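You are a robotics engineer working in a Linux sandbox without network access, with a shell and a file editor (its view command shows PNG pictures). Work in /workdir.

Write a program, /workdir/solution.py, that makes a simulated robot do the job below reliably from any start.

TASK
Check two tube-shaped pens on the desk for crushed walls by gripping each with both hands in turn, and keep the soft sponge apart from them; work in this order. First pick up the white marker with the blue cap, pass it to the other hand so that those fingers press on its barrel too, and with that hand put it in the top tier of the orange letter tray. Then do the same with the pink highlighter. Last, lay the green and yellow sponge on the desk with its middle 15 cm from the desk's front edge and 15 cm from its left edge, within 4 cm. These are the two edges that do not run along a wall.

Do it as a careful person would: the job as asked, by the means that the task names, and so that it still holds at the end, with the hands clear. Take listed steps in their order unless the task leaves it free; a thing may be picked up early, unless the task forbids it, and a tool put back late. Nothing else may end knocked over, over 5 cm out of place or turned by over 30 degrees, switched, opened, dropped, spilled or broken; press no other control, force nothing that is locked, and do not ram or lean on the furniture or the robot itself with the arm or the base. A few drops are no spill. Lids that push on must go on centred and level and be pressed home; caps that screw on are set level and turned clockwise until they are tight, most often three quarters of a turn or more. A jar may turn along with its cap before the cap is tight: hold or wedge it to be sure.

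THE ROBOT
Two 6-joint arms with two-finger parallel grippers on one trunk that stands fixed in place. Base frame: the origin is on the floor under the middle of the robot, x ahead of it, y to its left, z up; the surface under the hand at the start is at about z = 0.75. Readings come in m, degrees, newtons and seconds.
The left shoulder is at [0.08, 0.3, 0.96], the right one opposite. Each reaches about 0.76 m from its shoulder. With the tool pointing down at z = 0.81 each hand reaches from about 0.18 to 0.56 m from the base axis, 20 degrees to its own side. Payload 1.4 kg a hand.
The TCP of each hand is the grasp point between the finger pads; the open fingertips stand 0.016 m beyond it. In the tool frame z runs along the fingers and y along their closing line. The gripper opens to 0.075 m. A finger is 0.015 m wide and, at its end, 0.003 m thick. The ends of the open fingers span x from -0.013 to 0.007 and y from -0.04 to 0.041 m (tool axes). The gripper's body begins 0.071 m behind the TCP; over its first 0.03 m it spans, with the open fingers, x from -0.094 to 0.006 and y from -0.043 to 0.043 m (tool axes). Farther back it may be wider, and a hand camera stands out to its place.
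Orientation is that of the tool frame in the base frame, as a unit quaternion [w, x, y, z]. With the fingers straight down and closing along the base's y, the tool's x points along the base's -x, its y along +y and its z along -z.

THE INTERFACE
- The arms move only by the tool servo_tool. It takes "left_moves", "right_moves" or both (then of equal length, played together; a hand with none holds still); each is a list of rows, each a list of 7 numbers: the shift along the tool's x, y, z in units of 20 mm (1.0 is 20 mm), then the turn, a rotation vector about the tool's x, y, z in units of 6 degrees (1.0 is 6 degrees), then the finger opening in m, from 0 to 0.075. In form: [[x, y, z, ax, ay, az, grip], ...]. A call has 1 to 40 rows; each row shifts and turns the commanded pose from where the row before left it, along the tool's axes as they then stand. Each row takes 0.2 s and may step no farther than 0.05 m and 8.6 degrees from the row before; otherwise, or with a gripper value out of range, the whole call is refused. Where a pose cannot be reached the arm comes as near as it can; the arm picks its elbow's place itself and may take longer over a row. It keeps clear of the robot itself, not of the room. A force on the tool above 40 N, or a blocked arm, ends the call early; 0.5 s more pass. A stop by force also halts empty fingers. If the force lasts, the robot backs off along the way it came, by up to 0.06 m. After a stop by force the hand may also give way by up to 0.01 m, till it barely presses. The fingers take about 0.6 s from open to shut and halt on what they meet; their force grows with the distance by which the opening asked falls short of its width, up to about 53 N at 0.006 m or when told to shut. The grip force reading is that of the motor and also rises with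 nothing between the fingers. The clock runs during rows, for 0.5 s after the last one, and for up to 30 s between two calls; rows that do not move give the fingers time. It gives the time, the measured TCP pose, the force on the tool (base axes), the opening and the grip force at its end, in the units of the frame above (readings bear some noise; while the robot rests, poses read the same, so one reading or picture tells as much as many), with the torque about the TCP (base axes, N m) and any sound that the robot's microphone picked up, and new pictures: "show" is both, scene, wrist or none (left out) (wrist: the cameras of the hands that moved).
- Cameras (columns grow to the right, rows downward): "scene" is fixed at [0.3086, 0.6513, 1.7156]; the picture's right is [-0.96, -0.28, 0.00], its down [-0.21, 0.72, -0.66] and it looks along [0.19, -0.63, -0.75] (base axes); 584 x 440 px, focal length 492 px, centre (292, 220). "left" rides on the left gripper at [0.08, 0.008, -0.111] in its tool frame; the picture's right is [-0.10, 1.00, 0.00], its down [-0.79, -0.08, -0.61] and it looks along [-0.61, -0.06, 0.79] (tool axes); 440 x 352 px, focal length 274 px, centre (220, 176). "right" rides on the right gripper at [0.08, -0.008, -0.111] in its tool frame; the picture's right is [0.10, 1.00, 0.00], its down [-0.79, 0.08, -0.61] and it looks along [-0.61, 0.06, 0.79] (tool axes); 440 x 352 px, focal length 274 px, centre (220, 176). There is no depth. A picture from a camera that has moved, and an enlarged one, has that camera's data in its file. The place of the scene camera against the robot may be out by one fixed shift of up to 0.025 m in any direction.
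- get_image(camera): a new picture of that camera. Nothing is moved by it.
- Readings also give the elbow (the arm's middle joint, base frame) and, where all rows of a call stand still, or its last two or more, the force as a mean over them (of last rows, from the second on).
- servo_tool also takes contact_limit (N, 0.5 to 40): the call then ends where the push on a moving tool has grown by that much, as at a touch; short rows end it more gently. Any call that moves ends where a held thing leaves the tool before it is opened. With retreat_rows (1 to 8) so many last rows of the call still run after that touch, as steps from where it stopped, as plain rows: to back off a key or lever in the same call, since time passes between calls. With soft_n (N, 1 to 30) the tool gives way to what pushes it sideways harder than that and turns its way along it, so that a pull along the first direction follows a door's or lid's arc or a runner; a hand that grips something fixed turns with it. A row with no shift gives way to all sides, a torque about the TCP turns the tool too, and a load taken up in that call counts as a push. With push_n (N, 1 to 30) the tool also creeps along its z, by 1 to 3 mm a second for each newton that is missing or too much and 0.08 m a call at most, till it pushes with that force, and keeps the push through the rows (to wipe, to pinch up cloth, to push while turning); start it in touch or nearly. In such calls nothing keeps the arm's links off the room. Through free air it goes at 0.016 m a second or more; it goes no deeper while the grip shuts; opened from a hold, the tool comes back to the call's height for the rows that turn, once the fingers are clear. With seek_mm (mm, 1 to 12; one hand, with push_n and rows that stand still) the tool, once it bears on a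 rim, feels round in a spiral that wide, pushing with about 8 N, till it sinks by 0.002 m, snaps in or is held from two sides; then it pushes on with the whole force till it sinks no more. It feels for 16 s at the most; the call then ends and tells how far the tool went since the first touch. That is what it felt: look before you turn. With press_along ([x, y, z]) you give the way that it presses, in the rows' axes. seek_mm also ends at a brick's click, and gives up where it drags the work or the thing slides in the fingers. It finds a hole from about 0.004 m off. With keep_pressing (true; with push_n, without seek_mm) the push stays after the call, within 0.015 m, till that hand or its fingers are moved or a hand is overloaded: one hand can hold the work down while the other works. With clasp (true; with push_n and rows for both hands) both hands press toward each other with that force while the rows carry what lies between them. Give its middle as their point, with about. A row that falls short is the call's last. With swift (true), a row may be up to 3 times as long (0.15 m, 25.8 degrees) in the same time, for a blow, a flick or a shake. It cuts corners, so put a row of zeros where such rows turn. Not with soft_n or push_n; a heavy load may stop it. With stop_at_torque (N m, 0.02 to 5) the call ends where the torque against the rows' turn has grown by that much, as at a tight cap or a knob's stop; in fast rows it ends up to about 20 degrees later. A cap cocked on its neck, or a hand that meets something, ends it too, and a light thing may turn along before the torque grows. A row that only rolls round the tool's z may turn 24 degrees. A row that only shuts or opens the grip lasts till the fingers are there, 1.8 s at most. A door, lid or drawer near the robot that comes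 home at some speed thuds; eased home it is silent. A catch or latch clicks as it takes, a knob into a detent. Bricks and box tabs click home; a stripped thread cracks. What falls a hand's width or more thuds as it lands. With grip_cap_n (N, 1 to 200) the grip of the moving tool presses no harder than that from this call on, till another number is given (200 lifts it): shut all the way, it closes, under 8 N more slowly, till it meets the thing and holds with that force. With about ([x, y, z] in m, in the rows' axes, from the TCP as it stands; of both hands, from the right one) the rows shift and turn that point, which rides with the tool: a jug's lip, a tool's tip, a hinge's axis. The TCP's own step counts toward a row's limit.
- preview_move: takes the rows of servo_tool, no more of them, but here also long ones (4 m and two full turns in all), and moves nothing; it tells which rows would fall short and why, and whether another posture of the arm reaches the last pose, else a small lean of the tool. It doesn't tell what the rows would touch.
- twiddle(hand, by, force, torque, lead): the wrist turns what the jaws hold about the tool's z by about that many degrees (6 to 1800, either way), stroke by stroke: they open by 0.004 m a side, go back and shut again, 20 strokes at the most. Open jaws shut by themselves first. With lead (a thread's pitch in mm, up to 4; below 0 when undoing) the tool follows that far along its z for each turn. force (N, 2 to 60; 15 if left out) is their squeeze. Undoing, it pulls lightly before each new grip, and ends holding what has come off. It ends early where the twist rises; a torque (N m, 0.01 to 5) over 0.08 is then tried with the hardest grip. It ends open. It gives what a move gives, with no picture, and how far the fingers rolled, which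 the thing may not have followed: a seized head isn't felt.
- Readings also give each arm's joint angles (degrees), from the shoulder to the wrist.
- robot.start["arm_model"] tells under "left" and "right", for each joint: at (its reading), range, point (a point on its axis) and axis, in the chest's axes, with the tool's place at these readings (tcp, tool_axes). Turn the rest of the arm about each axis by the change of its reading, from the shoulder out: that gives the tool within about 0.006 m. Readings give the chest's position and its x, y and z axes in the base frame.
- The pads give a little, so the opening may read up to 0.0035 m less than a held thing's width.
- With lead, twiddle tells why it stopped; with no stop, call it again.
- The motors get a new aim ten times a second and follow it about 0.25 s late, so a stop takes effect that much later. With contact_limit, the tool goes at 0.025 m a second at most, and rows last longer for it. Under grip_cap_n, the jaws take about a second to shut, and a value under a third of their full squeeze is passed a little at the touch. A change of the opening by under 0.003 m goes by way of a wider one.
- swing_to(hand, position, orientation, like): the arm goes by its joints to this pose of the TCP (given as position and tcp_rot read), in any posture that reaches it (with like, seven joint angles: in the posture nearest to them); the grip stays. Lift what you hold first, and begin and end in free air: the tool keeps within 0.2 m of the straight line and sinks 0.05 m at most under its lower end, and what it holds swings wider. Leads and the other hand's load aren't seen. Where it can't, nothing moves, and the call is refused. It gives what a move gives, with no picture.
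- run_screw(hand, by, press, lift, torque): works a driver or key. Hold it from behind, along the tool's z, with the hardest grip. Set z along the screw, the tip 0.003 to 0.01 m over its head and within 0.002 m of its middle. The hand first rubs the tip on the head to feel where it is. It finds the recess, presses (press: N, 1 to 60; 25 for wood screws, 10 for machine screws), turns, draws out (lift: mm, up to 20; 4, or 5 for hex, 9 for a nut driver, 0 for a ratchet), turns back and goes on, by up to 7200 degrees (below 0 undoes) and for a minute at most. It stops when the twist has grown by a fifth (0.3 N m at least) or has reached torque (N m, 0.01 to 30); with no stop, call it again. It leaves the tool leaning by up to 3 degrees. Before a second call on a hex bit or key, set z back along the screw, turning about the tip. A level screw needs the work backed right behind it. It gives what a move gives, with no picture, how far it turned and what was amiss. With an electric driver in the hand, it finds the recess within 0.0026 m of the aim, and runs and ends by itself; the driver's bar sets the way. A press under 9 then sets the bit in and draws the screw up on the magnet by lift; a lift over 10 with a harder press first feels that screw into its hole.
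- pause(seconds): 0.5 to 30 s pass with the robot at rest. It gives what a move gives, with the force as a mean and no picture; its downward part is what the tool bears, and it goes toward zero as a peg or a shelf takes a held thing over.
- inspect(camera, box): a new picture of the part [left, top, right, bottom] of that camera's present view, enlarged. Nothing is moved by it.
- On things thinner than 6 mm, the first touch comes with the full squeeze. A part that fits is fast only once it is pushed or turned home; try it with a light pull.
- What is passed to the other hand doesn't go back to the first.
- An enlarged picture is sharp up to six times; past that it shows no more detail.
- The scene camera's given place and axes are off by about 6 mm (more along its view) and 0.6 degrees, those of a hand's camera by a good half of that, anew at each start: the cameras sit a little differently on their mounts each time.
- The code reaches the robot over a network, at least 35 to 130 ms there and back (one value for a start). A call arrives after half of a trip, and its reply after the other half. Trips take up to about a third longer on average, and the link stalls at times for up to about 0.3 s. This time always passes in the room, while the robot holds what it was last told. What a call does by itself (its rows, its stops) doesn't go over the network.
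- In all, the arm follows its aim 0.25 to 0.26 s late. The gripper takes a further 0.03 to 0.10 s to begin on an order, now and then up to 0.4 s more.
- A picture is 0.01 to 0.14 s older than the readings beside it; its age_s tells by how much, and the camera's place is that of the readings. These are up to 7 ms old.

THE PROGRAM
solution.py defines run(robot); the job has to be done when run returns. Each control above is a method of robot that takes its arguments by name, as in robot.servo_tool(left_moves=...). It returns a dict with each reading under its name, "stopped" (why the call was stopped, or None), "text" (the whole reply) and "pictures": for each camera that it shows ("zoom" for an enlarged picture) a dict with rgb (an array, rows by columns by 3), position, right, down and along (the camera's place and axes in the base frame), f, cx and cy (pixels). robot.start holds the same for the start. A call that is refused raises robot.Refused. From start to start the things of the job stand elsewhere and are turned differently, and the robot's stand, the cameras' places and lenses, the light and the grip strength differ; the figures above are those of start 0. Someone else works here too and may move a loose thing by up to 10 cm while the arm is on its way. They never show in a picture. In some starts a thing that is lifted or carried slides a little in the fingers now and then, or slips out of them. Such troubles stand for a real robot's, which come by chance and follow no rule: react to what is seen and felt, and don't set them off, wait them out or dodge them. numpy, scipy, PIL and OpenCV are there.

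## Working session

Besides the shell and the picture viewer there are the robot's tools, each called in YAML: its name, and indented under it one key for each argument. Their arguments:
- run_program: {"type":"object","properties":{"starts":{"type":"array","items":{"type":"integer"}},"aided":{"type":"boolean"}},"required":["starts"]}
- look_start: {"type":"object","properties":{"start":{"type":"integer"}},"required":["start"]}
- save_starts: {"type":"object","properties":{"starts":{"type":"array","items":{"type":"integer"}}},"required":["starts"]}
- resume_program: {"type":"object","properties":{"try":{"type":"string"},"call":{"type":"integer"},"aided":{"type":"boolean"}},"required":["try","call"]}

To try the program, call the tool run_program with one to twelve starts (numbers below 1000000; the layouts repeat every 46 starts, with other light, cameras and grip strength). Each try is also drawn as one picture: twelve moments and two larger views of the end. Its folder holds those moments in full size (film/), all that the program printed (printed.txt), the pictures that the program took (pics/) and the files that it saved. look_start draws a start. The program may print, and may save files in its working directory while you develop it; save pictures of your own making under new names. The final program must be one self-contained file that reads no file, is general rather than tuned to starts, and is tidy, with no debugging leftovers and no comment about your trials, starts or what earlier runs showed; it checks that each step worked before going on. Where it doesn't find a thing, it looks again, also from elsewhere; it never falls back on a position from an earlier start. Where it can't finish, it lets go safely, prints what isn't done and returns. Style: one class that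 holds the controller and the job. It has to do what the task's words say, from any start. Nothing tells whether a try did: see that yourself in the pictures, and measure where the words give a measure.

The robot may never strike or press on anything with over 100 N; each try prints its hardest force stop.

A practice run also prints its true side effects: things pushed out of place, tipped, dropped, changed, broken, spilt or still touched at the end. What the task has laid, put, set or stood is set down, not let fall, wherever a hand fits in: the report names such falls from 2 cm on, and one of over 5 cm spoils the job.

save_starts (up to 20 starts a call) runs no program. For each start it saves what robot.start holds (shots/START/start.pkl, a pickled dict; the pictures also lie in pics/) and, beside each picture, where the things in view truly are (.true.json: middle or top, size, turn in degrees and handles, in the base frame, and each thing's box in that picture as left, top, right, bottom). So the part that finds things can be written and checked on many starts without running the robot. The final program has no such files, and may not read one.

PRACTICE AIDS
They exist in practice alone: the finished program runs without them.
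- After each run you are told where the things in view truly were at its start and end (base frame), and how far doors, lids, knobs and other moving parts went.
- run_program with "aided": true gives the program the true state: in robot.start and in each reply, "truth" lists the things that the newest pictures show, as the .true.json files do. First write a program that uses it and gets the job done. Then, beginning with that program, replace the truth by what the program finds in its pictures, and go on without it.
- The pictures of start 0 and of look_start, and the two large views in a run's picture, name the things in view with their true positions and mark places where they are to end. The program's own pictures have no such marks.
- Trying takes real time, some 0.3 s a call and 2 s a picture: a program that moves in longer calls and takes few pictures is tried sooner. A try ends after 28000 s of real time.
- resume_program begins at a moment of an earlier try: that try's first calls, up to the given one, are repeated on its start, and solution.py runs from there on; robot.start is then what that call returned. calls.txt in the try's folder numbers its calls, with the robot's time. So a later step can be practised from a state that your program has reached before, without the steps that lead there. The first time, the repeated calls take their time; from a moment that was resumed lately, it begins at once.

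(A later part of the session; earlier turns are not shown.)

```bash
cd /workdir && cat src/c_vision.py
```

```text
# ------------------------------------------------------------------ vision

NOTHING = SimpleNamespace(pose=None, score=0.0, shown=0.0)


def camera_pose(picture):
    pose = shift(*picture["position"])
    axes = np.c_[picture["right"], picture["down"], picture["along"]]
    pose[:3, :3] = Rotation.from_matrix(axes).as_matrix()
    return pose


def chroma(rgb):
    """Red and blue against green, as logarithms, and the brightness."""
    smooth = cv2.GaussianBlur(rgb.astype(np.float32), (0, 0), 0.8)
    log = np.log(smooth + 5)
    return log[..., 0] - log[..., 1], log[..., 2] - log[..., 1], smooth.max(-1)


def colour_cast(rgb):
    """The chroma of what is grey in a picture."""
    red, blue, bright = chroma(rgb)
    cast = np.zeros(2)
    for spread in (0.2, 0.1):
        grey = (np.hypot(red - cast[0], blue - cast[1]) < spread) & (bright > 20)
        cast = np.array([np.median(red[grey]), np.median(blue[grey])])
    return cast


def make_view(picture, pose, cast):
    """A picture as maps of how much each pixel shows each colour, with its camera."""
    red, blue, bright = chroma(picture["rgb"])
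    red, blue = red - np.float32(cast[0]), blue - np.float32(cast[1])
    grey = ramp(np.hypot(red, blue), 0.28, 0.14)
    lit = ramp(bright / np.percentile(bright, 80), 0.4, 0.6)
    warm = ramp(red, -0.05, 0.03)
    colours = {
        "blue": ramp(0.87 * blue - 0.5 * red, 0.2, 0.34) * ramp(red, 0.04, -0.04)
        * ramp(blue, 0.05, 0.15),
        "pink": ramp(red + 0.5 * blue, 0.17, 0.31) * ramp(blue, -0.25, -0.15)
        * ramp(blue - red, 0.1, 0.0),
        "green": ramp(-red, 0.08, 0.24) * ramp(-blue, 0.04, 0.14),
        "orange": np.maximum(ramp(-blue, 0.52, 0.66) * warm,
                             ramp(red, 0.22, 0.28) * ramp(-blue, 0.2, 0.3)),
        "wood": ramp(-blue, 0.14, 0.26) * warm,
        "white": grey * lit,
    }
    # Where blue blurs into a warm ground it turns grey, which takes a pixel off its outline.
    cross = cv2.getStructuringElement(cv2.MORPH_CROSS, (3, 3))
    colours["blue"] = cv2.dilate(colours["blue"], cross)
    vivid = np.maximum.reduce([colours[thing.key] for thing in THINGS.values()]
                              + [ramp(-blue, 0.3, 0.38)])
    return SimpleNamespace(
        pose=pose, f=picture["f"], centre=np.array([picture["cx"], picture["cy"]]),
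        size=np.array(bright.shape[::-1]), colours=colours, grey=grey, bright=bright,
        clear=np.maximum(lit, vivid))


def project(view, points):
    local = carry(inv(view.pose), np.atleast_2d(points))
    return local[..., :2] / np.maximum(local[..., 2:], 0.01) * view.f + view.centre


def sample(view, image, points):
    """The values of one of a view's maps at a table of points; 0 outside the picture."""
    pixels = project(view, points).astype(np.float32)
    return cv2.remap(image.astype(np.float32), pixels, None, cv2.INTER_LINEAR)


def on_level(view, pixels, z):
    """Where the rays through the pixels meet the level plane at height z."""
    pixels = np.atleast_2d(pixels)
    rays = np.c_[(pixels - view.centre) / view.f, np.ones(len(pixels))] @ view.pose[:3, :3].T
    eye = origin(view.pose)
    return eye + rays * (z - eye[2]) / np.minimum(rays[:, 2:], -1e-3)


def outline_points(name):
    return np.vstack([points for points, _ in THINGS[name].parts])


def crop(view, name, pose, margin, most=200):
    """The part of a view round a thing, at most so many pixels wide; None if out of sight."""
    pixels = project(view, carry(pose, outline_points(name)))
    pad = margin * view.f / norm(origin(pose) - origin(view.pose)) + 3
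    low = np.clip(pixels.min(0) - pad, 0, view.size).astype(int)
    high = np.clip(pixels.max(0) + pad, 0, view.size).astype(int)
    step = max(1, int(np.ceil((high - low).max() / most)))
    size = (high - low) // step
    if size.min() < 4:
        return None
    high = low + size * step

    def cut(image):
        part = image[low[1]:high[1], low[0]:high[0]].astype(np.float32)
        return cv2.resize(part, tuple(size), interpolation=cv2.INTER_AREA)

    return SimpleNamespace(
        pose=view.pose, f=view.f / step, centre=(view.centre - low) / step, size=size,
        key=cut(view.colours[THINGS[name].key]), white=cut(view.colours["white"]),
        clear=cut(view.clear))


def render(view, name, pose, fine=3):
    """How a thing would cover a view: its key-coloured and its white parts."""
    thing = THINGS[name]
    eye = origin(inv(pose) @ view.pose)
    image = np.zeros((view.size[1] * fine, view.size[0] * fine, 2), np.uint8)
    for points, colour in sorted(
            thing.parts, key=lambda p: -norm(eye - np.clip(eye, p[0].min(0), p[0].max(0)))):
        pixels = np.clip(project(view, carry(pose, points)) * fine - 0.5, -30000, 30000)
        hull = cv2.convexHull(np.round(pixels * 16).astype(np.int32))
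        ink = (255 * (colour == thing.key), 255 * (colour == "white"))
        cv2.fillConvexPoly(image, hull, ink, shift=4)
    image = cv2.resize(image, tuple(view.size), interpolation=cv2.INTER_AREA)
    return cv2.split(image.astype(np.float32) / 255)


def match(part, name, pose):
    """How well a pose explains a cropped view (0 to 1), and how much of the thing shows."""
    key, white = render(part, name, pose)
    agree = (np.minimum(key, part.key) * part.clear).sum()
    score = agree / ((np.maximum(key, part.key) * part.clear).sum() + 1)
    pale = (white * part.white * part.clear).sum()
    whiteness = (pale + 1) / ((white * part.clear).sum() + 1)
    share = ramp(white.sum() / (key.sum() + 1), -0.2, 1.5)
    points = outline_points(name)
    pixels = project(part, carry(pose, np.linspace(points.min(0), points.max(0), 16)))
    framed = ((pixels > -3) & (pixels < part.size + 3)).all(1).mean()
    shown = framed * (agree + 0.5 * pale) / (key.sum() + 0.5 * white.sum() + 1)
    return SimpleNamespace(pose=pose, score=score * (1 - share * (1 - whiteness)), shown=shown)


def fit(view, name, pose, doubt, blurs=(0.008, 0.003, 0.001)):
    """Move a pose till the thing's model lies on its picture.

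    doubt tells how far the pose may be off, along and about the thing's own axes.
    """
    doubt = np.array(doubt, float)
    free = np.flatnonzero(doubt)
    offset = np.zeros(6)
    reach = norm(outline_points(name), axis=1).max()
    for blur in blurs:
        part = crop(view, name, pose @ from_vector(offset), 3 * blur + 0.003,
                    220 if blur == blurs[-1] else 110)
        if part is None:
            return NOTHING
        pixel = norm(origin(pose) - origin(view.pose)) / part.f
        sigma = max(blur / pixel, 0.8)
        weight = np.sqrt(25 * sigma / np.sqrt(part.key.sum() + 25))
        probes = max(0.7, 0.3 * sigma) * pixel * np.repeat([1, np.degrees(1.5 / reach)], 3)

        def residual(vector):
            key, white = render(part, name, pose @ from_vector(vector))
            wrong = np.dstack([key - part.key, 0.4 * white * (1 - part.white)])
            wrong = cv2.GaussianBlur(wrong * part.clear[..., None], (0, 0), sigma)
            return np.r_[weight * wrong.ravel(), vector[free] / doubt[free]]

        now = residual(offset)
        for _ in range(8):
            slopes = np.array([(residual(offset + probe) - residual(offset - probe)) / 2
                               for probe in np.diag(probes)[free]])
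            steps = np.linalg.solve(slopes @ slopes.T, -slopes @ now)
            trials = [offset + gain * steps @ np.diag(probes)[free] for gain in (0.4, 1, 2)]
            results = [residual(trial) for trial in trials]
            best = int(np.argmin([norm(result) for result in results]))
            if norm(results[best]) >= norm(now):
                break
            offset, now = trials[best], results[best]
            if np.abs(steps).max() < 0.3:
                break
    return match(part, name, pose @ from_vector(offset))


def track(view, name, pose, doubt):
    """Like fit, but where the model may begin well beside the thing's picture."""
    offsets = np.random.default_rng(0).normal(size=(250, 6)) * doubt
    part = crop(view, name, pose, 2.5 * max(doubt[:3]), 150)
    if part is None:
        return NOTHING

    def worth(found):
        if found.pose is None:
            return 0.0
        strain = to_vector(inv(pose) @ found.pose) / np.maximum(doubt, 1e-3)
        return merit(found) / (1 + 0.015 * strain @ strain)

    guesses = sorted((match(part, name, pose @ from_vector(o)) for o in offsets), key=worth)
    starts = [pose] + [guess.pose for guess in guesses[-2:]]
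    return max((fit(view, name, start, doubt, (0.003, 0.001)) for start in starts), key=worth)


def search(view, name, tray=None):
    """The best match for a thing lying on the desk or, if its pose is given, in the tray."""
    thing = THINGS[name]
    mask = (view.colours[thing.key] > 0.5).astype(np.uint8)
    _, _, stats, middles = cv2.connectedComponentsWithStats(mask)
    anchors = [points.mean(0) for points, colour in thing.parts if colour == thing.key]
    reach = norm(outline_points(name), axis=1).max()
    blobs = []
    for area, pixel in zip(stats[1:, cv2.CC_STAT_AREA], middles[1:] + 0.5):
        if area >= 6:
            z = thing.rest + ground(view, pixel, thing.rest, tray)
            place = on_level(view, pixel, z)[0]
            size = np.sqrt(area) * norm(place - origin(view.pose)) / view.f
            if size > 0.1 * reach and place[0] > 0.05 and norm(place[:2]) < 1.2:
                blobs.append((size, pixel, z))
    guesses = []
    for _, pixel, z in sorted(blobs, key=lambda blob: -blob[0])[:5]:
        for anchor in np.unique([*anchors, np.mean(anchors, 0)], axis=0):
            place = on_level(view, pixel, z + anchor[2])[0]
            poses = shift(*place) @ turn("z", np.arange(0, 360, 12)) @ shift(*-anchor)
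            part = crop(view, name, shift(*place), 1.8 * reach, 120)
            if part is not None:
                guesses += [match(part, name, pose) for pose in poses]
    starts = []
    for guess in sorted(guesses, key=merit, reverse=True):
        if len(starts) < 6 and not any(near(guess.pose, s, 0.3 * reach, 30) for s in starts):
            starts.append(guess.pose)
    fits = [fit(view, name, start, (reach, reach, 0, 0, 0, 30), (0.07 * reach, 0.015 * reach))
            for start in starts]
    return max(fits, key=merit, default=NOTHING)


def ground(view, pixel, rest, tray):
    """The height of what a thing seen at a pixel lies on: a tier's floor or the desk."""
    for tier in range(0 if tray is None else 3):
        floor = tray @ shift(*-tier * TIER_STEP)
        place = carry(inv(floor), on_level(view, pixel, floor[2, 3] + rest))[0]
        if view.pose[2, 3] > floor[2, 3] + rest and (np.abs(place[:2]) < TIER_HALF).all():
            return floor[2, 3]
    return DESK_Z


def merit(found):
    return found.score * found.shown ** 0.3


def search_desk(views, middle, angles):
    """The desk's free corner, with x along its front edge and y along its left edge.

    It is the right angle, open away from the robot, that takes in all the wood seen round
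    a point on the desk and as little else as may be. Near views count for more than far ones.
    """
    cell, count = 0.005, 220
    x, y = (np.indices((count, count)) - count // 2) * cell
    points = np.dstack([middle[0] + x, middle[1] + y, np.full(x.shape, DESK_Z)])
    evidence = np.full((count, count), -0.01, np.float32)
    for view in views:
        covers = np.maximum.reduce([view.colours[thing.key] for thing in THINGS.values()])
        bare = view.clear * (1 - cv2.dilate(covers, np.ones((5, 5), np.uint8)))
        weights = norm(points - origin(view.pose), axis=2) ** -3 * (np.hypot(x, y) < 0.54)
        evidence += weights * sample(view, (1.3 * view.colours["wood"] - 0.3) * bare, points)
    corners = []
    for angle in angles:
        spin = cv2.getRotationMatrix2D((count // 2, count // 2), -angle, 1)
        sums = cv2.warpAffine(evidence, spin, (count, count))[::-1, ::-1].cumsum(0).cumsum(1)
        at = count - 1 - count // 2 - np.array(np.unravel_index(sums.argmax(), sums.shape))
        corner = shift(middle[0], middle[1], DESK_Z) @ turn("z", angle) @ shift(*at * cell)
        corners.append((sums.max(), corner))
    return max(corners, key=lambda corner: corner[0])[1]


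def true_mount(view):
    """A hand camera's pose on its tool, corrected by where it shows the open fingertips.

    The view's pose is the given mount. Returns None where the tips don't stand out.
    """
    tips = np.array([[0.0064, -0.039, 0.014], [0.0064, 0.039, 0.014]])
    half = int(0.075 * view.f)
    rows = []
    for left, top in project(view, tips).astype(int) - half:
        window = view.bright[top:top + 2 * half, left:left + 2 * half]
        dark = window < (np.percentile(window[-3:], 15) + np.median(window[:half])) / 2
        dark = cv2.morphologyEx(dark.astype(np.uint8), cv2.MORPH_OPEN, np.ones((3, 3), np.uint8))
        _, labels = cv2.connectedComponents(dark)
        ys, xs = np.nonzero(labels == np.bincount(labels[-1], minlength=2)[1:].argmax() + 1)
        if not len(ys) or ys.min() == 0:
            return None
        pixel = [left + xs[ys < ys.min() + 0.011 * view.f].mean() + 0.5, top + ys.min()]
        rows.append(np.c_[np.eye(2), (view.centre - pixel) / view.f])
    misses = np.concatenate([row @ tip for row, tip in zip(rows, carry(inv(view.pose), tips))])
    offset = np.linalg.lstsq(np.vstack(rows), misses, rcond=None)[0]
    if norm(np.vstack(rows) @ offset - misses) > 0.0012 or norm(offset) > 0.016:
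        return None
    return view.pose @ shift(*offset)


def hide(view, centres, radii):
    """Mark the grey pixels within these spheres as telling nothing of what lies behind."""
    mask = np.zeros(view.clear.shape, np.uint8)
    depths = carry(inv(view.pose), centres)[:, 2]
    for (x, y), depth, radius in zip(project(view, centres), depths, radii):
        if depth > radius:
            cv2.circle(mask, (int(x), int(y)), int(radius * view.f / depth), 1, -1)
    view.clear = view.clear * (1 - mask * view.grey)
```

```bash
cd /workdir && cat -n src/d_job.py | sed -n 1,330p
```

```text
     1	
     2	
     3	# ------------------------------------------------------------------ the job
     4	
     5	ROUNDS = 10
     6	SURE = 0.5
     7	SPONGE_TOLERANCE = 0.022
     8	PEN_OPENING, TAKE_OPENING, RELEASE_OPENING, SPONGE_SQUEEZE = 0.04, 0.05, 0.034, 0.053
     9	SPONGE_GOAL = shift(SPONGE_FROM_EDGES, SPONGE_FROM_EDGES, THINGS["sponge"].rest)
    10	# Points at the desk's height, and what the pictures have shown there: nothing yet is 0.
    11	GROUND = np.moveaxis(np.mgrid[0.1:0.8:0.01, -0.7:0.7:0.01, DESK_Z:1][..., 0], 0, -1)
    12	WOOD, CLUTTER = 1, 2
    13	TAKE = grasp(66, 0.015)
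    14	# The taking hand on its way to a pen's tail: looking from above, behind the tail, on it.
    15	TAKE_STAGES = np.array([shift(-0.045, 0, 0.06) @ grasp(46, 0.015), shift(-0.05) @ TAKE, TAKE])
    16	
    17	
    18	class PenCheck:
    19	    """The controller and the job.
    20	
    21	    A step looks at how things stand, returns True if its work is done, and else does what is
    22	    next. What goes wrong raises RuntimeError. So a step is repeated till it has checked itself.
    23	    """
    24	
    25	    def __init__(self, robot):
    26	        self.robot = robot
    27	        self.reading = robot.start
    28	        self.aim = {hand: self.pose(hand) for hand in SIDE}
    29	        self.opening = dict.fromkeys(SIDE, OPEN)
    30	        pictures = robot.start["pictures"]
    31	        self.cast = {hand: colour_cast(pictures[hand]["rgb"][-28:, 150:300]) for hand in SIDE}
    32	        self.cast["scene"] = colour_cast(pictures["scene"]["rgb"])
    33	        self.mount = {hand: inv(self.pose(hand)) @ camera_pose(pictures[hand]) for hand in SIDE}
    34	        self.unchecked = set(SIDE)
    35	        self.ground = np.zeros(GROUND.shape[:2])
    36	        for hand in SIDE:
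    37	            self.check_mount(hand, pictures[hand])
    38	            self.chart(make_view(pictures[hand], self.pose(hand) @ self.mount[hand],
    39	                                 self.cast[hand]))
    40	        self.scene = make_view(pictures["scene"], camera_pose(pictures["scene"]),
    41	                               self.cast["scene"])
    42	        self.where = {"desk": shift(z=DESK_Z)}
    43	        self.giver, self.taker = "right", "left"
    44	        self.load = None
    45	        self.passed = set()
    46	        self.troubles = self.misses = 0
    47	
    48	    def run(self):
    49	        steps = [("finding the tray", self.survey)]
    50	        steps += [(f"passing the {pen} into the top tier", self.check_pen, pen) for pen in PENS]
    51	        steps += [("finding the desk's edges", self.measure_desk),
    52	                  ("laying the sponge at its place", self.lay_sponge)]
    53	        while steps and self.persist(*steps[0]):
    54	            steps.pop(0)
    55	        self.persist("letting go", self.let_go)
    56	        print("Not done: " + "; ".join(step[0] for step in steps) if steps else "All done.")
    57	
    58	    def persist(self, title, step, *arguments):
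    59	        """Repeat a step till it finds its work done, and tell whether it came to that."""
    60	        self.troubles = 0
    61	        for _ in range(ROUNDS):
    62	            try:
    63	                self.regroup()
    64	                if step(*arguments):
    65	                    return True
    66	            except (RuntimeError, self.robot.Refused) as trouble:
    67	                print(f"Trouble in {title}: {trouble}")
    68	                self.troubles += 1
    69	                if self.load:
    70	                    self.load.troubles += 1
    71	        return False
    72	
    73	    def regroup(self):
    74	        """See whether the load is still held, and take the free hands out of the way."""
    75	        if self.load and not self.holds(self.load.hand):
    76	            self.load = None
    77	        for hand in self.free_hands():
    78	            if self.reading[hand + "_gripper_force"] > 1.5:
    79	                self.grip(hand, min(self.width(hand) + 0.02, OPEN))
    80	            self.stand_aside(hand)
    81	
    82	    # Steps
    83	
    84	    def survey(self):
    85	        self.find("tray")
    86	        if self.where["tray"][1, 3] < 0:
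    87	            self.giver, self.taker = "left", "right"
    88	        view = self.view("scene")
    89	        self.chart(view)
    90	        self.place_desk([view])
    91	        for name in (*PENS, "sponge"):
    92	            self.note(name, search(view, name, self.where["tray"]))
    93	        return True
    94	
    95	    def check_pen(self, pen):
    96	        giver, taker = self.giver, self.taker
    97	        choices = ([(taker, "put"), (taker, "move")] if pen in self.passed
    98	                   else [(giver, "give"), (giver, "move"), (taker, "move")])
    99	        if self.load is None:
   100	            self.find(pen)
   101	            if pen in self.passed and self.where[pen][2, 3] > self.where["tray"][2, 3]:
   102	                return True
   103	            self.fetch(pen, choices)
   104	        if self.load.use == "move" or self.load.troubles > 1:
   105	            self.lay_within_reach(*choices[0])
   106	            return False
   107	        if self.load.use == "give":
   108	            self.hand_over(pen)
   109	        self.put_in_tray(pen)
   110	        return False
   111	
   112	    def measure_desk(self):
   113	        desk = self.where["desk"]
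   114	        views = [self.view("scene")]
   115	        for point in carry(desk, np.array([[0.22, 0.01, 0.085], [0.01, 0.22, 0.085]])):
   116	            hand = self.hover(point)
   117	            if hand:
   118	                views.append(self.view(hand))
   119	        self.place_desk(views)
   120	        return near(desk @ SPONGE_GOAL, self.where["desk"] @ SPONGE_GOAL, 0.04, 8)
   121	
   122	    def lay_sponge(self):
   123	        goal = self.where["desk"] @ SPONGE_GOAL
   124	        hands = sorted(SIDE, key=lambda hand: norm(origin(goal) - arm_base(hand)))
   125	        if self.load is None:
   126	            self.find("sponge")
   127	            if near(self.where["sponge"], goal, SPONGE_TOLERANCE):
   128	                return True
   129	            self.fetch("sponge", [(hand, "move") for hand in hands])
   130	        hand = self.load.hand
   131	        if self.load.troubles > 1:
   132	            self.lay_within_reach(hands[0], "move")
   133	        else:
   134	            self.set_down("desk", SPONGE_GOAL @ turn("z", np.arange(0, 360, 10)), 0.0)
   135	        return self.spot("sponge", hand) and near(self.where["sponge"], goal, SPONGE_TOLERANCE)
   136	
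   137	    def let_go(self):
   138	        if self.load is None:
   139	            return True
   140	        self.lay_within_reach(self.load.hand, "move")
   141	        return False
   142	
   143	    # Handling
   144	
   145	    def fetch(self, name, choices):
   146	        """Pick a thing up by the first pair of a hand and a use that has a grip on it.
   147	
   148	        After every two misses in a row, the next pair gets the first turn.
   149	        """
   150	        first = self.misses // 2 % len(choices)
   151	        self.misses += 1
   152	        for hand, use in choices[first:] + choices[:first]:
   153	            if self.rate_grips(name, hand, use).max() > -np.inf:
   154	                self.pick(name, hand, use)
   155	                self.misses = 0
   156	                return
   157	        raise RuntimeError(f"the {name} is out of reach")
   158	
   159	    def pick(self, name, hand, use):
   160	        """Come down on a thing in stages, looking at each; grip it and lift it."""
   161	        opened, shut, _ = grasps(name, use)
   162	        heights = [0.042, 0.03, -0.004] if name in PENS else [0.042, 0.042, 0.033, 0.019, -0.004]
   163	        width = PEN_OPENING if name in PENS else OPEN
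   164	        leeway = 0.4 * (width / 2 - THINGS[name].half[1])
   165	        level = self.where[name][2, 3]
   166	        chosen, stage = None, 0
   167	        for _ in range(16):
   168	            chosen = self.choose(self.rate_grips(name, hand, use), chosen, f"grip the {name}")
   169	            goals = shift(z=heights) @ self.where[name] @ opened[chosen]
   170	            goals[0] = goals[0] @ shift(z=-0.035)
   171	            aside = abs(origin(inv(goals[stage]) @ self.pose(hand))[1])
   172	            if not near(self.pose(hand), goals[stage], 0.02 if stage else 0.04, 15):
   173	                stage = 0
   174	            elif aside < leeway or not stage or heights[stage] < 0.02:
   175	                stage += 1
   176	            if stage == len(heights):
   177	                break
   178	            if stage == 0:
   179	                self.rise(hand, goals[0][2, 3] - 0.025)
   180	                self.opening[hand] = OPEN
   181	                self.travel(hand, goals[0])
   182	            else:
   183	                self.opening[hand] = width
   184	                self.settle(hand, goals[stage], step=0.012 if stage == 1 else 0.004)
   185	            view = self.view(hand)
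   186	            found = fit(view, name, self.where[name], (0.02, 0.02, 0.003, 0, 2, 15))
   187	            if merit(found) < 0.7 or stage == 0:
   188	                found = max(found, search(view, name, self.where["tray"]), key=merit)
   189	            if not self.note(name, found):
   190	                raise RuntimeError(f"the {name} isn't under the hand")
   191	        else:
   192	            raise RuntimeError(f"the hand didn't get down on the {name}")
   193	        del self.where[name]
   194	        self.take(name, hand, use, shut[chosen])
   195	        self.check_load()
   196	        self.scene.pose = self.offset(level) @ self.scene.pose
   197	        self.rise(hand, self.pose(hand)[2, 3] + 0.05)
   198	        self.check_load()
   199	
   200	    def take(self, name, hand, use, grip):
   201	        """Shut a hand on a thing, which makes it the load."""
   202	        self.grip(hand, 0.0 if name in PENS else SPONGE_SQUEEZE)
   203	        if not self.holds(hand) or self.width(hand) > 2 * THINGS[name].half[1] + 0.003:
   204	            raise RuntimeError(f"the {hand} hand missed the {name}")
   205	        self.load = SimpleNamespace(name=name, hand=hand, use=use, pose=inv(grip), troubles=0)
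   206	
   207	    def hand_over(self, pen):
   208	        giver, taker = self.giver, self.taker
   209	        for _ in range(3):
   210	            planned = self.load.pose
   211	            give, hold = self.plan_handover(pen)
   212	            self.travel(giver, give)
   213	            self.check_load()
   214	            if near(planned, self.load.pose, 0.005, 8):
   215	                break
   216	        seen = self.pose(giver) @ self.load.pose
   217	        self.opening[taker] = OPEN
   218	        self.travel(taker, seen @ hold @ TAKE_STAGES[0])
   219	        for stage, doubt in zip(TAKE_STAGES[[1, 2, 2]], (0.015, 0.007, 0.004)):
   220	            found = track(self.view(taker), pen, seen, doubt * np.array([0.5, 1, 1, 0, 400, 400]))
   221	            if merit(found) > SURE:
   222	                seen = found.pose
   223	            self.opening[taker] = TAKE_OPENING
   224	            self.settle(taker, seen @ hold @ stage, tries=2)
   225	        self.take(pen, taker, "put", shift(hold[0, 3]) @ TAKE)
   226	        self.passed.add(pen)
   227	        self.grip(giver, PEN_OPENING)
   228	        self.line(giver, self.aim[giver] @ shift(z=-0.06))
   229	        self.stand_aside(giver)
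   230	        self.check_load()
   231	
   232	    def put_in_tray(self, pen):
   233	        """Lay a pen well behind the top tier's front edge, each pen in a lane of its own."""
   234	        u, v, yaw, roll = grid(np.arange(-0.13, -0.04, 0.01), np.arange(-0.06, 0.061, 0.015),
   235	                               np.arange(-90, 31, 10), np.arange(-30, 31, 15))
   236	        grip = origin(inv(self.load.pose))[0]
   237	        outward = 0 if self.load.pose[2, 0] > 0 else 180
   238	        places = shift(u, v) @ turn("z", yaw + outward) @ turn("x", roll) @ shift(-grip)
   239	        front = carry(places, filling(pen)[:, :3])[..., 0].min(1) + TIER_HALF[0]
   240	        lane = 0.03 * SIDE[self.taker] * (1 if pen == PENS[1] else -1)
   241	        costs = (2e-4 * np.abs(roll) + 1e-4 * np.abs(yaw) + 0.3 * np.abs(v - lane)
   242	                 - 0.5 * np.minimum(front, 0.05))
   243	        self.check_tray(shift())
   244	        self.set_down("tray", places, costs)
   245	
   246	    def lay_within_reach(self, hand, use):
   247	        """Set the load down on bare desk, where a hand can pick it up afresh for a use."""
   248	        name = self.load.name
   249	        x, y, yaw = grid(*[np.arange(0.07, 0.5, 0.04)] * 2, np.arange(0, 360, 20))
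   250	        places = shift(x, y, THINGS[name].rest) @ turn("z", yaw)
   251	        poses = self.where["desk"] @ places
   252	        grips, _, costs = grasps(name, use)
   253	        room = joint_room(hand, poses[:, None] @ grips[np.argsort(costs)[:20]]).max(1)
   254	        bare = KDTree(GROUND[self.ground != WOOD]).query(origin(poses))[0]
   255	        pitch = np.degrees(np.arcsin(self.load.pose[2, 0]))
   256	        self.set_down("desk", places @ turn("y", pitch - np.clip(pitch, -42, 42)),
   257	                      -np.minimum(bare, 0.09) - 0.003 * np.minimum(room, 18))
   258	
   259	    def set_down(self, support, places, costs):
   260	        """Lay the load at the best of some places, given in the frame of the desk or the tray."""
   261	        hand, name = self.load.hand, self.load.name
   262	        width = RELEASE_OPENING if name in PENS else OPEN
   263	        lift, back = (0.07, 0.05) if support == "tray" else (0.05, 0.0)
   264	        chosen = None
   265	        for _ in range(4):
   266	            tools = self.where[support] @ places @ inv(self.load.pose)
   267	            tools = shift(z=self.where[support][2, 3] - self.lowest(hand, tools, width)) @ tools
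   268	            porches = shift(z=lift) @ tools @ shift(z=-back)
   269	            arrived = chosen is not None
   270	            scores = np.where(joint_room(hand, porches) > 0, self.rate(hand, tools, width), -np.inf)
   271	            chosen = self.choose(scores - costs, chosen, f"set the {name} down")
   272	            if arrived and near(self.pose(hand), porches[chosen], 0.025, 10):
   273	                break
   274	            self.travel(hand, porches[chosen])
   275	            self.check_load()
   276	            if support == "tray":
   277	                self.check_tray(self.offset())
   278	        self.settle(hand, shift(z=0.03) @ tools[chosen], step=0.008)
   279	        self.touch_down(hand, tools[chosen])
   280	        self.where[name] = levelled(self.pose(hand) @ self.load.pose)
   281	        self.load = None
   282	        self.grip(hand, width)
   283	        self.rise(hand, self.pose(hand)[2, 3] + 0.02)
   284	        self.settle(hand, porches[chosen])
   285	
   286	    # Seeing
   287	
   288	    def check_mount(self, hand, picture):
   289	        if hand in self.unchecked and self.width(hand) > OPEN - 0.0005:
   290	            mount = true_mount(make_view(picture, self.mount[hand], self.cast[hand]))
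   291	            if mount is not None:
   292	                self.mount[hand] = mount
   293	                self.unchecked.remove(hand)
   294	
   295	    def view(self, camera, name=None, pose=None):
   296	        """A new view; given a thing and its pose, the scene's is enlarged round it."""
   297	        if name is None:
   298	            picture = self.robot.get_image(camera=camera)["pictures"][camera]
   299	        else:
   300	            pixels = project(self.scene, carry(pose, outline_points(name)))
   301	            box = np.r_[np.clip(pixels.min(0) - 40, 0, self.scene.size - 40),
   302	                        np.clip(pixels.max(0) + 40, 40, self.scene.size)].astype(int).tolist()
   303	            picture = self.robot.inspect(camera=camera, box=box)["pictures"]["zoom"]
   304	        if camera in SIDE:
   305	            self.check_mount(camera, picture)
   306	            return make_view(picture, self.pose(camera) @ self.mount[camera], self.cast[camera])
   307	        view = make_view(picture, self.scene.pose, self.cast[camera])
   308	        for hand in SIDE:
   309	            centres, radii = arm_spheres(hand, self.pose(hand), self.width(hand))
   310	            hide(view, centres[radii > 0.03], radii[radii > 0.03] + 0.02)
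   311	        return view
   312	
   313	    def chart(self, view):
   314	        """Keep what a view shows of where the desk is bare."""
   315	        wood = view.colours["wood"] - view.colours["orange"]
   316	        seen = np.where(sample(view, (1 - wood) * view.clear, GROUND) > 0.7, CLUTTER,
   317	                        WOOD * (sample(view, wood, GROUND) > 0.5))
   318	        eye = origin(view.pose)
   319	        steep = eye[2] - DESK_Z > 0.45 * norm(GROUND - eye, axis=2)
   320	        self.ground = np.maximum(self.ground, seen * steep)
   321	
   322	    def note(self, name, found):
   323	        """Take a match as a thing's place if it is good enough, and tell whether it was."""
   324	        if merit(found) > SURE:
   325	            self.where[name] = levelled(found.pose)
   326	        return merit(found) > SURE
   327	
   328	    def spot(self, name, camera):
   329	        """Seek a thing in a camera's picture, and tell whether it is there."""
   330	        tray = None if name == "tray" else self.where["tray"]
```

```bash
cd /workdir && cat -n src/d_job.py | sed -n 331,700p
```

```text
   331	        found = search(self.view(camera), name, tray)
   332	        guess = found.pose if merit(found) > SURE / 2 else self.where.get(name)
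   333	        if camera == "scene" and name != "tray" and guess is not None:
   334	            found = max(found, search(self.view(camera, name, guess), name, tray), key=merit)
   335	        return self.note(name, found)
   336	
   337	    def lookouts(self):
   338	        """Cameras to look with: the scene's, with the arms in various places, then the hands'."""
   339	        yield "scene"
   340	        for swing in (100, 5):
   341	            for hand in self.free_hands():
   342	                self.travel(hand, parked(hand, swing))
   343	            yield "scene"
   344	        x, y = grid([0.08, 0.26, 0.44], [0.08, 0.26, 0.44])
   345	        for point in carry(self.where["desk"], np.c_[x, y, np.full(x.shape, 0.2)]):
   346	            hand = self.hover(point)
   347	            if hand:
   348	                yield hand
   349	
   350	    def find(self, name):
   351	        if not any(self.spot(name, camera) for camera in self.lookouts()):
   352	            raise RuntimeError(f"the {name} wasn't found")
   353	
   354	    def check_tray(self, offset):
   355	        """See where the tray stands now, with what lies in it, for an arm off by that offset."""
   356	        tray = self.where["tray"]
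   357	        found = fit(self.view("scene"), "tray", tray, (0.1, 0.1, 0, 0, 0, 15), (0.03, 0.015, 0.005))
   358	        for name, pose in self.where.items():
   359	            if merit(found) > SURE and pose[2, 3] >= tray[2, 3]:
   360	                self.where[name] = offset @ found.pose @ inv(tray) @ pose
   361	
   362	    def place_desk(self, views):
   363	        """Find the desk's free corner; the tray's open side tells which edge is the front."""
   364	        angles = heading(self.where["tray"]) - np.arange(55, 126)
   365	        self.where["desk"] = search_desk(views, (0.35, -0.1), angles)
   366	
   367	    def check_load(self):
   368	        """Make sure that the load is still held, and see how it lies in the fingers now.
   369	
   370	        A pen that is held for the tray shows only its end, which tells nothing of how it lies.
   371	        """
   372	        load = self.load
   373	        if not self.holds(load.hand):
   374	            raise RuntimeError(f"the {load.name} has left the hand")
   375	        if load.use != "put":
   376	            tool = self.pose(load.hand)
   377	            found = fit(self.view(load.hand), load.name, tool @ load.pose,
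   378	                        (0.01, 0.001, 0.001, 0, 4, 1))
   379	            if merit(found) > SURE:
   380	                load.pose = inv(tool) @ found.pose
   381	
   382	    def offset(self, level=None):
   383	        """The level shift from where the scene camera shows the load to where the arm reads it.
   384	
   385	        level is the load's height, where that is known better than the arm reads it.
   386	        """
   387	        name = self.load.name
   388	        held = levelled(self.pose(self.load.hand) @ self.load.pose)
   389	        held[2, 3] = level or held[2, 3]
   390	        found = track(self.view("scene", name, held), name, held, (0.016, 0.016, 0, 0, 0, 4))
   391	        if found.score < 0.6 or found.shown < 0.4:
   392	            return shift()
   393	        offset = origin(held)[:2] - origin(found.pose)[:2]
   394	        if level is None:
   395	            sight = origin(held) - origin(self.scene.pose)
   396	            # Along the line of sight, a misread height accounts for a share of the shift.
   397	            offset -= sight[:2] * (sight[:2] @ offset) / (sight @ (sight * [1, 1, 0.5]))
   398	        return shift(*offset)
   399	
   400	    # Planning
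   401	
   402	    def plan_handover(self, pen):
   403	        """Where the first hand offers the pen, and the second hand's hold in the pen's frame."""
   404	        giver, taker = self.giver, self.taker
   405	        x, y, z, yaw, roll, apart = grid(
   406	            [0.36, 0.42], [-0.2, -0.12, 0.0, 0.1], [0.81, 0.84, 0.88], np.arange(-180, 180, 15),
   407	            np.arange(-75, 76, 15), [-100, -80, 80, 100])
   408	        pens = shift(x, y, z) @ turn("z", yaw) @ turn("x", roll)
   409	        holds = shift(THINGS[pen].holds[0]) @ turn("x", apart)
   410	        gives = pens @ inv(self.load.pose)
   411	        takes = (pens @ holds)[:, None] @ TAKE_STAGES
   412	        room = np.minimum.reduce([joint_room(giver, gives), joint_room(taker, takes).min(1),
   413	                                  joint_room(giver, gives @ shift(z=-0.06))])
   414	        bonus = 4e-4 * np.minimum(room, 25) + 0.1 * np.minimum(self.inland(pens), 0.12) - 0.1 * z
   415	        scores = np.full(len(pens), -np.inf)
   416	        for i in sorted(np.flatnonzero(room > 10), key=lambda i: -bonus[i]):
   417	            if bonus[i] + 0.022 > scores.max():
   418	                gap = min(
   419	                    self.clearance(giver, gives[i:i + 1], PEN_OPENING)[0] - 0.01,
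   420	                    self.clearance(taker, takes[i], TAKE_OPENING, pen, parked(giver, 70)).min()
   421	                    - 0.015,
   422	                    self.clearance(taker, takes[i], TAKE_OPENING, pen, gives[i]).min())
   423	                if gap > 0.005:
   424	                    scores[i] = bonus[i] + min(gap, 0.022)
   425	        best = self.choose(scores, None, f"pass the {pen}")
   426	        return gives[best], holds[best]
   427	
   428	    def choose(self, scores, earlier, purpose):
   429	        """The index of the best score, or the earlier choice if that is nearly as good.
   430	
   431	        After troubles the scores are jumbled a little, so that the same isn't tried again.
   432	        """
   433	        if scores.max() == -np.inf:
   434	            raise RuntimeError(f"no way to {purpose}")
   435	        jumble = np.random.default_rng(self.troubles).random(len(scores))
   436	        scores = scores + 0.003 * self.troubles * jumble
   437	        if earlier is not None and scores[earlier] > scores.max() - 0.006:
   438	            return earlier
   439	        return scores.argmax()
   440	
   441	    def inland(self, poses):
   442	        """How far each pose is from the nearer of the desk's free edges."""
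   443	        return origin(inv(self.where["desk"]) @ poses)[..., :2].min(-1)
   444	
   445	    def lowest(self, hand, poses, width):
   446	        """The height of the lowest point of fingertips and load, for each tool pose."""
   447	        rows = filling(self.load.name)
   448	        tips = hand_spheres(hand, width)
   449	        rows = np.r_[np.c_[carry(self.load.pose, rows[:, :3]), rows[:, 3]], tips[tips[:, 2] > 0]]
   450	        return (carry(poses, rows[:, :3])[..., 2] - rows[:, 3]).min(-1)
   451	
   452	    def spheres(self, hand, poses, width, skip):
   453	        """Centres and radii for an arm and its load, and which of them are fingers or load."""
   454	        centres, radii = arm_spheres(hand, poses, width)
   455	        low = radii < 0.007
   456	        if self.load and self.load.hand == hand and self.load.name != skip:
   457	            rows = filling(self.load.name)
   458	            centres = np.concatenate([centres, carry(poses @ self.load.pose, rows[:, :3])], -2)
   459	            radii, low = np.r_[radii, rows[:, 3]], np.r_[low, [True] * len(rows)]
   460	        return centres, radii, low
   461	
   462	    def clearance(self, hand, poses, width, skip=None, other=None, give=0.0):
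   463	        """How near an arm and its load come to anything, for each tool pose.
   464	
   465	        skip names a thing to leave out. other is the other hand's pose, if not its present one.
   466	        Fingers and load count as farther from the desk and the tray's floors by give.
   467	        """
   468	        centres, radii, low = self.spheres(hand, poses, width, skip)
   469	        obstacles = [box for name, pose in self.where.items() if name != skip
   470	                     for box in boxes(name, pose)]
   471	        outer = norm(centres - arm_base(hand), axis=-1) > 0.1
   472	        gaps = [(box_distance(carry(inv(pose), centres), half) - radii + give * bears * low)
   473	                .min(-1, where=outer, initial=1) for pose, half, bears in obstacles + TRUNK]
   474	        partner = "left" if hand == "right" else "right"
   475	        others, sizes, _ = self.spheres(partner, self.pose(partner) if other is None else other,
   476	                                        max(self.width(partner), RELEASE_OPENING), skip)
   477	        gaps.append([((cdist(own, others) - sizes).min(1) - radii).min() for own in centres])
   478	        return np.min(gaps, 0)
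   479	
   480	    def rate(self, hand, poses, width, skip=None):
   481	        """How good tool poses are to come down to, by clearance and by the room in the joints."""
   482	        room = np.minimum(joint_room(hand, poses), joint_room(hand, shift(z=0.03) @ poses))
   483	        gap = np.zeros(len(poses))
   484	        gap[room > 3] = self.clearance(hand, poses[room > 3], width, skip, give=0.04)
   485	        return np.where(gap > 0.002, np.minimum(gap, 0.03) + 4e-4 * np.minimum(room, 20), -np.inf)
   486	
   487	    def rate_grips(self, name, hand, use):
   488	        grips, _, costs = grasps(name, use)
   489	        width = PEN_OPENING if name in PENS else OPEN
   490	        return self.rate(hand, self.where[name] @ grips, width, name) - costs
   491	
   492	    def route(self, hand, goal):
   493	        """Tool poses that lead to a goal, by a short way that keeps well clear of everything."""
   494	        width = max(self.opening[hand], self.width(hand))
   495	        ends = np.array([self.pose(hand), goal])
   496	        at_ends = self.clearance(hand, ends, width)
   497	        nodes = np.concatenate([retreats(hand, pose) for pose in ends])
   498	        joints = joints_for(hand, nodes)
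   499	        last = len(retreats(hand, ends[0]))
   500	
   501	        @cache
   502	        def leg(start, end):
   503	            count = int(norm(joints[end] - joints[start]) / 4) + 2
   504	            poses = pose_for(hand, np.linspace(joints[start], joints[end], count)[1:])
   505	            wanted = (at_ends + 0.2 * cdist(origin(poses), origin(ends))).min(1, initial=0.05)
   506	            return poses, (wanted - self.clearance(hand, poses, width)).max(initial=0.005)
   507	
   508	        def toll(way):
   509	            carried = self.load is not None and self.load.hand == hand
   510	            return (0.02 * norm(np.diff(origin(nodes[way]), axis=0), axis=1).sum()
   511	                    + 0.1 * carried * max(0.06 - self.inland(nodes[way]).min(), 0))
   512	
   513	        least, best = np.inf, None
   514	        for way in sorted(([0, a, b, last] for a in range(last) for b in range(last, len(nodes))),
   515	                          key=toll):
   516	            legs = [way[:2], way[2:], way[1:3]]
   517	            if all(toll(way) + leg(*pair)[1] < least for pair in legs):
   518	                least, best = toll(way) + max(leg(*pair)[1] for pair in legs), way
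   519	        path = np.concatenate([leg(*pair)[0] for pair in zip(best, best[1:])])
   520	        if self.clearance(hand, path, width).min() < at_ends.min(initial=0.025) - 0.012:
   521	            raise RuntimeError("no free way for the arm")
   522	        return path
   523	
   524	    # Moving
   525	
   526	    def pose(self, hand):
   527	        return read_pose(self.reading, hand)
   528	
   529	    def width(self, hand):
   530	        return self.reading[hand + "_width"]
   531	
   532	    def holds(self, hand):
   533	        return self.width(hand) > 0.008 and self.reading[hand + "_gripper_force"] > 1.5
   534	
   535	    def free_hands(self):
   536	        return [hand for hand in (self.taker, self.giver)
   537	                if self.load is None or self.load.hand != hand]
   538	
   539	    def play(self, hand, poses):
   540	        """Lead a hand through the poses, one row for each."""
   541	        for first in range(0, len(poses), 40):
   542	            part = [self.aim[hand], *poses[first:first + 40]]
   543	            rows = [[*(to_vector(inv(a) @ b) / ROW_UNITS).tolist(), self.opening[hand]]
   544	                    for a, b in zip(part, part[1:])]
   545	            self.reading = reply = self.robot.servo_tool(**{hand + "_moves": rows})
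   546	            self.aim[hand] = part[-1]
   547	            short = [float(gap) for gap in re.findall(r"short by ([\d.]+) m", reply["text"])]
   548	            if reply["stopped"] or short:
   549	                self.stay()
   550	            if reply["stopped"] or any(short):
   551	                raise RuntimeError(reply["stopped"] or f"the {hand} arm fell short")
   552	
   553	    def stay(self):
   554	        """Aim both hands at where they are: after a move is cut short, their aim isn't known."""
   555	        for hand in SIDE:
   556	            self.aim[hand] = self.pose(hand)
   557	            with suppress(self.robot.Refused):
   558	                self.reading = self.robot.swing_to(hand=hand,
   559	                                                   position=self.reading[hand + "_position"],
   560	                                                   orientation=self.reading[hand + "_tcp_rot"])
   561	
   562	    def grip(self, hand, opening):
   563	        self.opening[hand] = opening
   564	        self.play(hand, [self.aim[hand]] * 3)
   565	
   566	    def line(self, hand, goal, step=0.012):
   567	        self.play(hand, between([self.aim[hand], goal], step))
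   568	
   569	    def settle(self, hand, goal, step=0.012, tries=1):
   570	        """Go straight to a pose, leading each joint by as much as friction holds it back."""
   571	        wanted = joints_for(hand, goal)
   572	        for attempt in range(tries):
   573	            if near(self.pose(hand), goal, 0.002, 1.5):
   574	                break
   575	            now = joints_for(hand, self.pose(hand))
   576	            lag, way = joints_for(hand, self.aim[hand]) - now, wanted - now
   577	            kept = (np.abs(way) < 0.12) | ((lag * way > 0) & (attempt > 0))
   578	            lead = np.where(kept, np.clip(lag / JOINT_LAG, -1.8, 1.8), np.sign(way))
   579	            aims = pose_for(hand, [now + lead * JOINT_LAG, wanted + lead * JOINT_LAG])
   580	            self.play(hand, between([self.aim[hand], *aims], step))
   581	
   582	    def touch_down(self, hand, goal):
   583	        """Go down to a pose, and on till the hand lags by more than friction accounts for."""
   584	        slack = 0.033 * norm(origin(goal)[:2] - arm_base(hand)[:2])
   585	        self.settle(hand, shift(z=0.3 * slack) @ goal, step=0.004)
   586	        for _ in range(7):
   587	            if self.pose(hand)[2, 3] - self.aim[hand][2, 3] > slack:
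   588	                return
   589	            self.line(hand, shift(z=-0.003 - 0.3 * slack) @ self.aim[hand], step=0.004)
   590	        raise RuntimeError("the hand met nothing to rest on")
   591	
   592	    def rise(self, hand, z):
   593	        if z > self.pose(hand)[2, 3]:
   594	            self.settle(hand, shift(z=z - self.pose(hand)[2, 3]) @ self.pose(hand))
   595	
   596	    def travel(self, hand, goal):
   597	        self.play(hand, between([self.aim[hand], *self.route(hand, goal)], 0.04))
   598	
   599	    def hover(self, point):
   600	        """Bring a free hand to a point to look down from there; tell which, or None."""
   601	        yaw, pitch = grid(np.arange(-180, 180, 15), [0, 15, 30, 45])
   602	        poses = shift(*point) @ turn("z", yaw) @ shift(-0.001 * pitch) @ grasp(pitch, 0.01)
   603	        scores = {hand: self.rate(hand, poses, OPEN) - 4e-4 * pitch
   604	                  for hand in self.free_hands()[::-1]}
   605	        hand = max(scores, key=lambda hand: scores[hand].max())
   606	        if scores[hand].max() == -np.inf:
   607	            return None
   608	        self.travel(hand, poses[scores[hand].argmax()])
   609	        return hand
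   610	
   611	    def stand_aside(self, hand):
   612	        """Park an arm where it hides least of the desk from the scene camera."""
   613	        x, y = grid(np.arange(0.2, 0.75, 0.05), np.arange(-0.5, 0.3, 0.05))
   614	        sights = np.linspace(np.c_[x, y, np.full(x.shape, DESK_Z)], origin(self.scene.pose), 30)
   615	
   616	        def hidden(swing):
   617	            centres, radii = arm_spheres(hand, parked(hand, swing), OPEN)
   618	            gaps = cdist(sights.reshape(-1, 3), centres[radii > 0.01]).min(1).reshape(30, -1)
   619	            return (gaps.min(0) < 0.06).sum() + 0.05 * abs(swing - 70)
   620	
   621	        goal = parked(hand, min((10, 40, 70, 100), key=hidden))
   622	        if not near(self.pose(hand), goal, 0.03, 10):
   623	            if "tray" not in self.where:
   624	                self.line(hand, parked(hand, 0), step=0.03)
   625	            self.travel(hand, goal)
   626	
   627	
   628	def run(robot):
   629	    PenCheck(robot).run()
```

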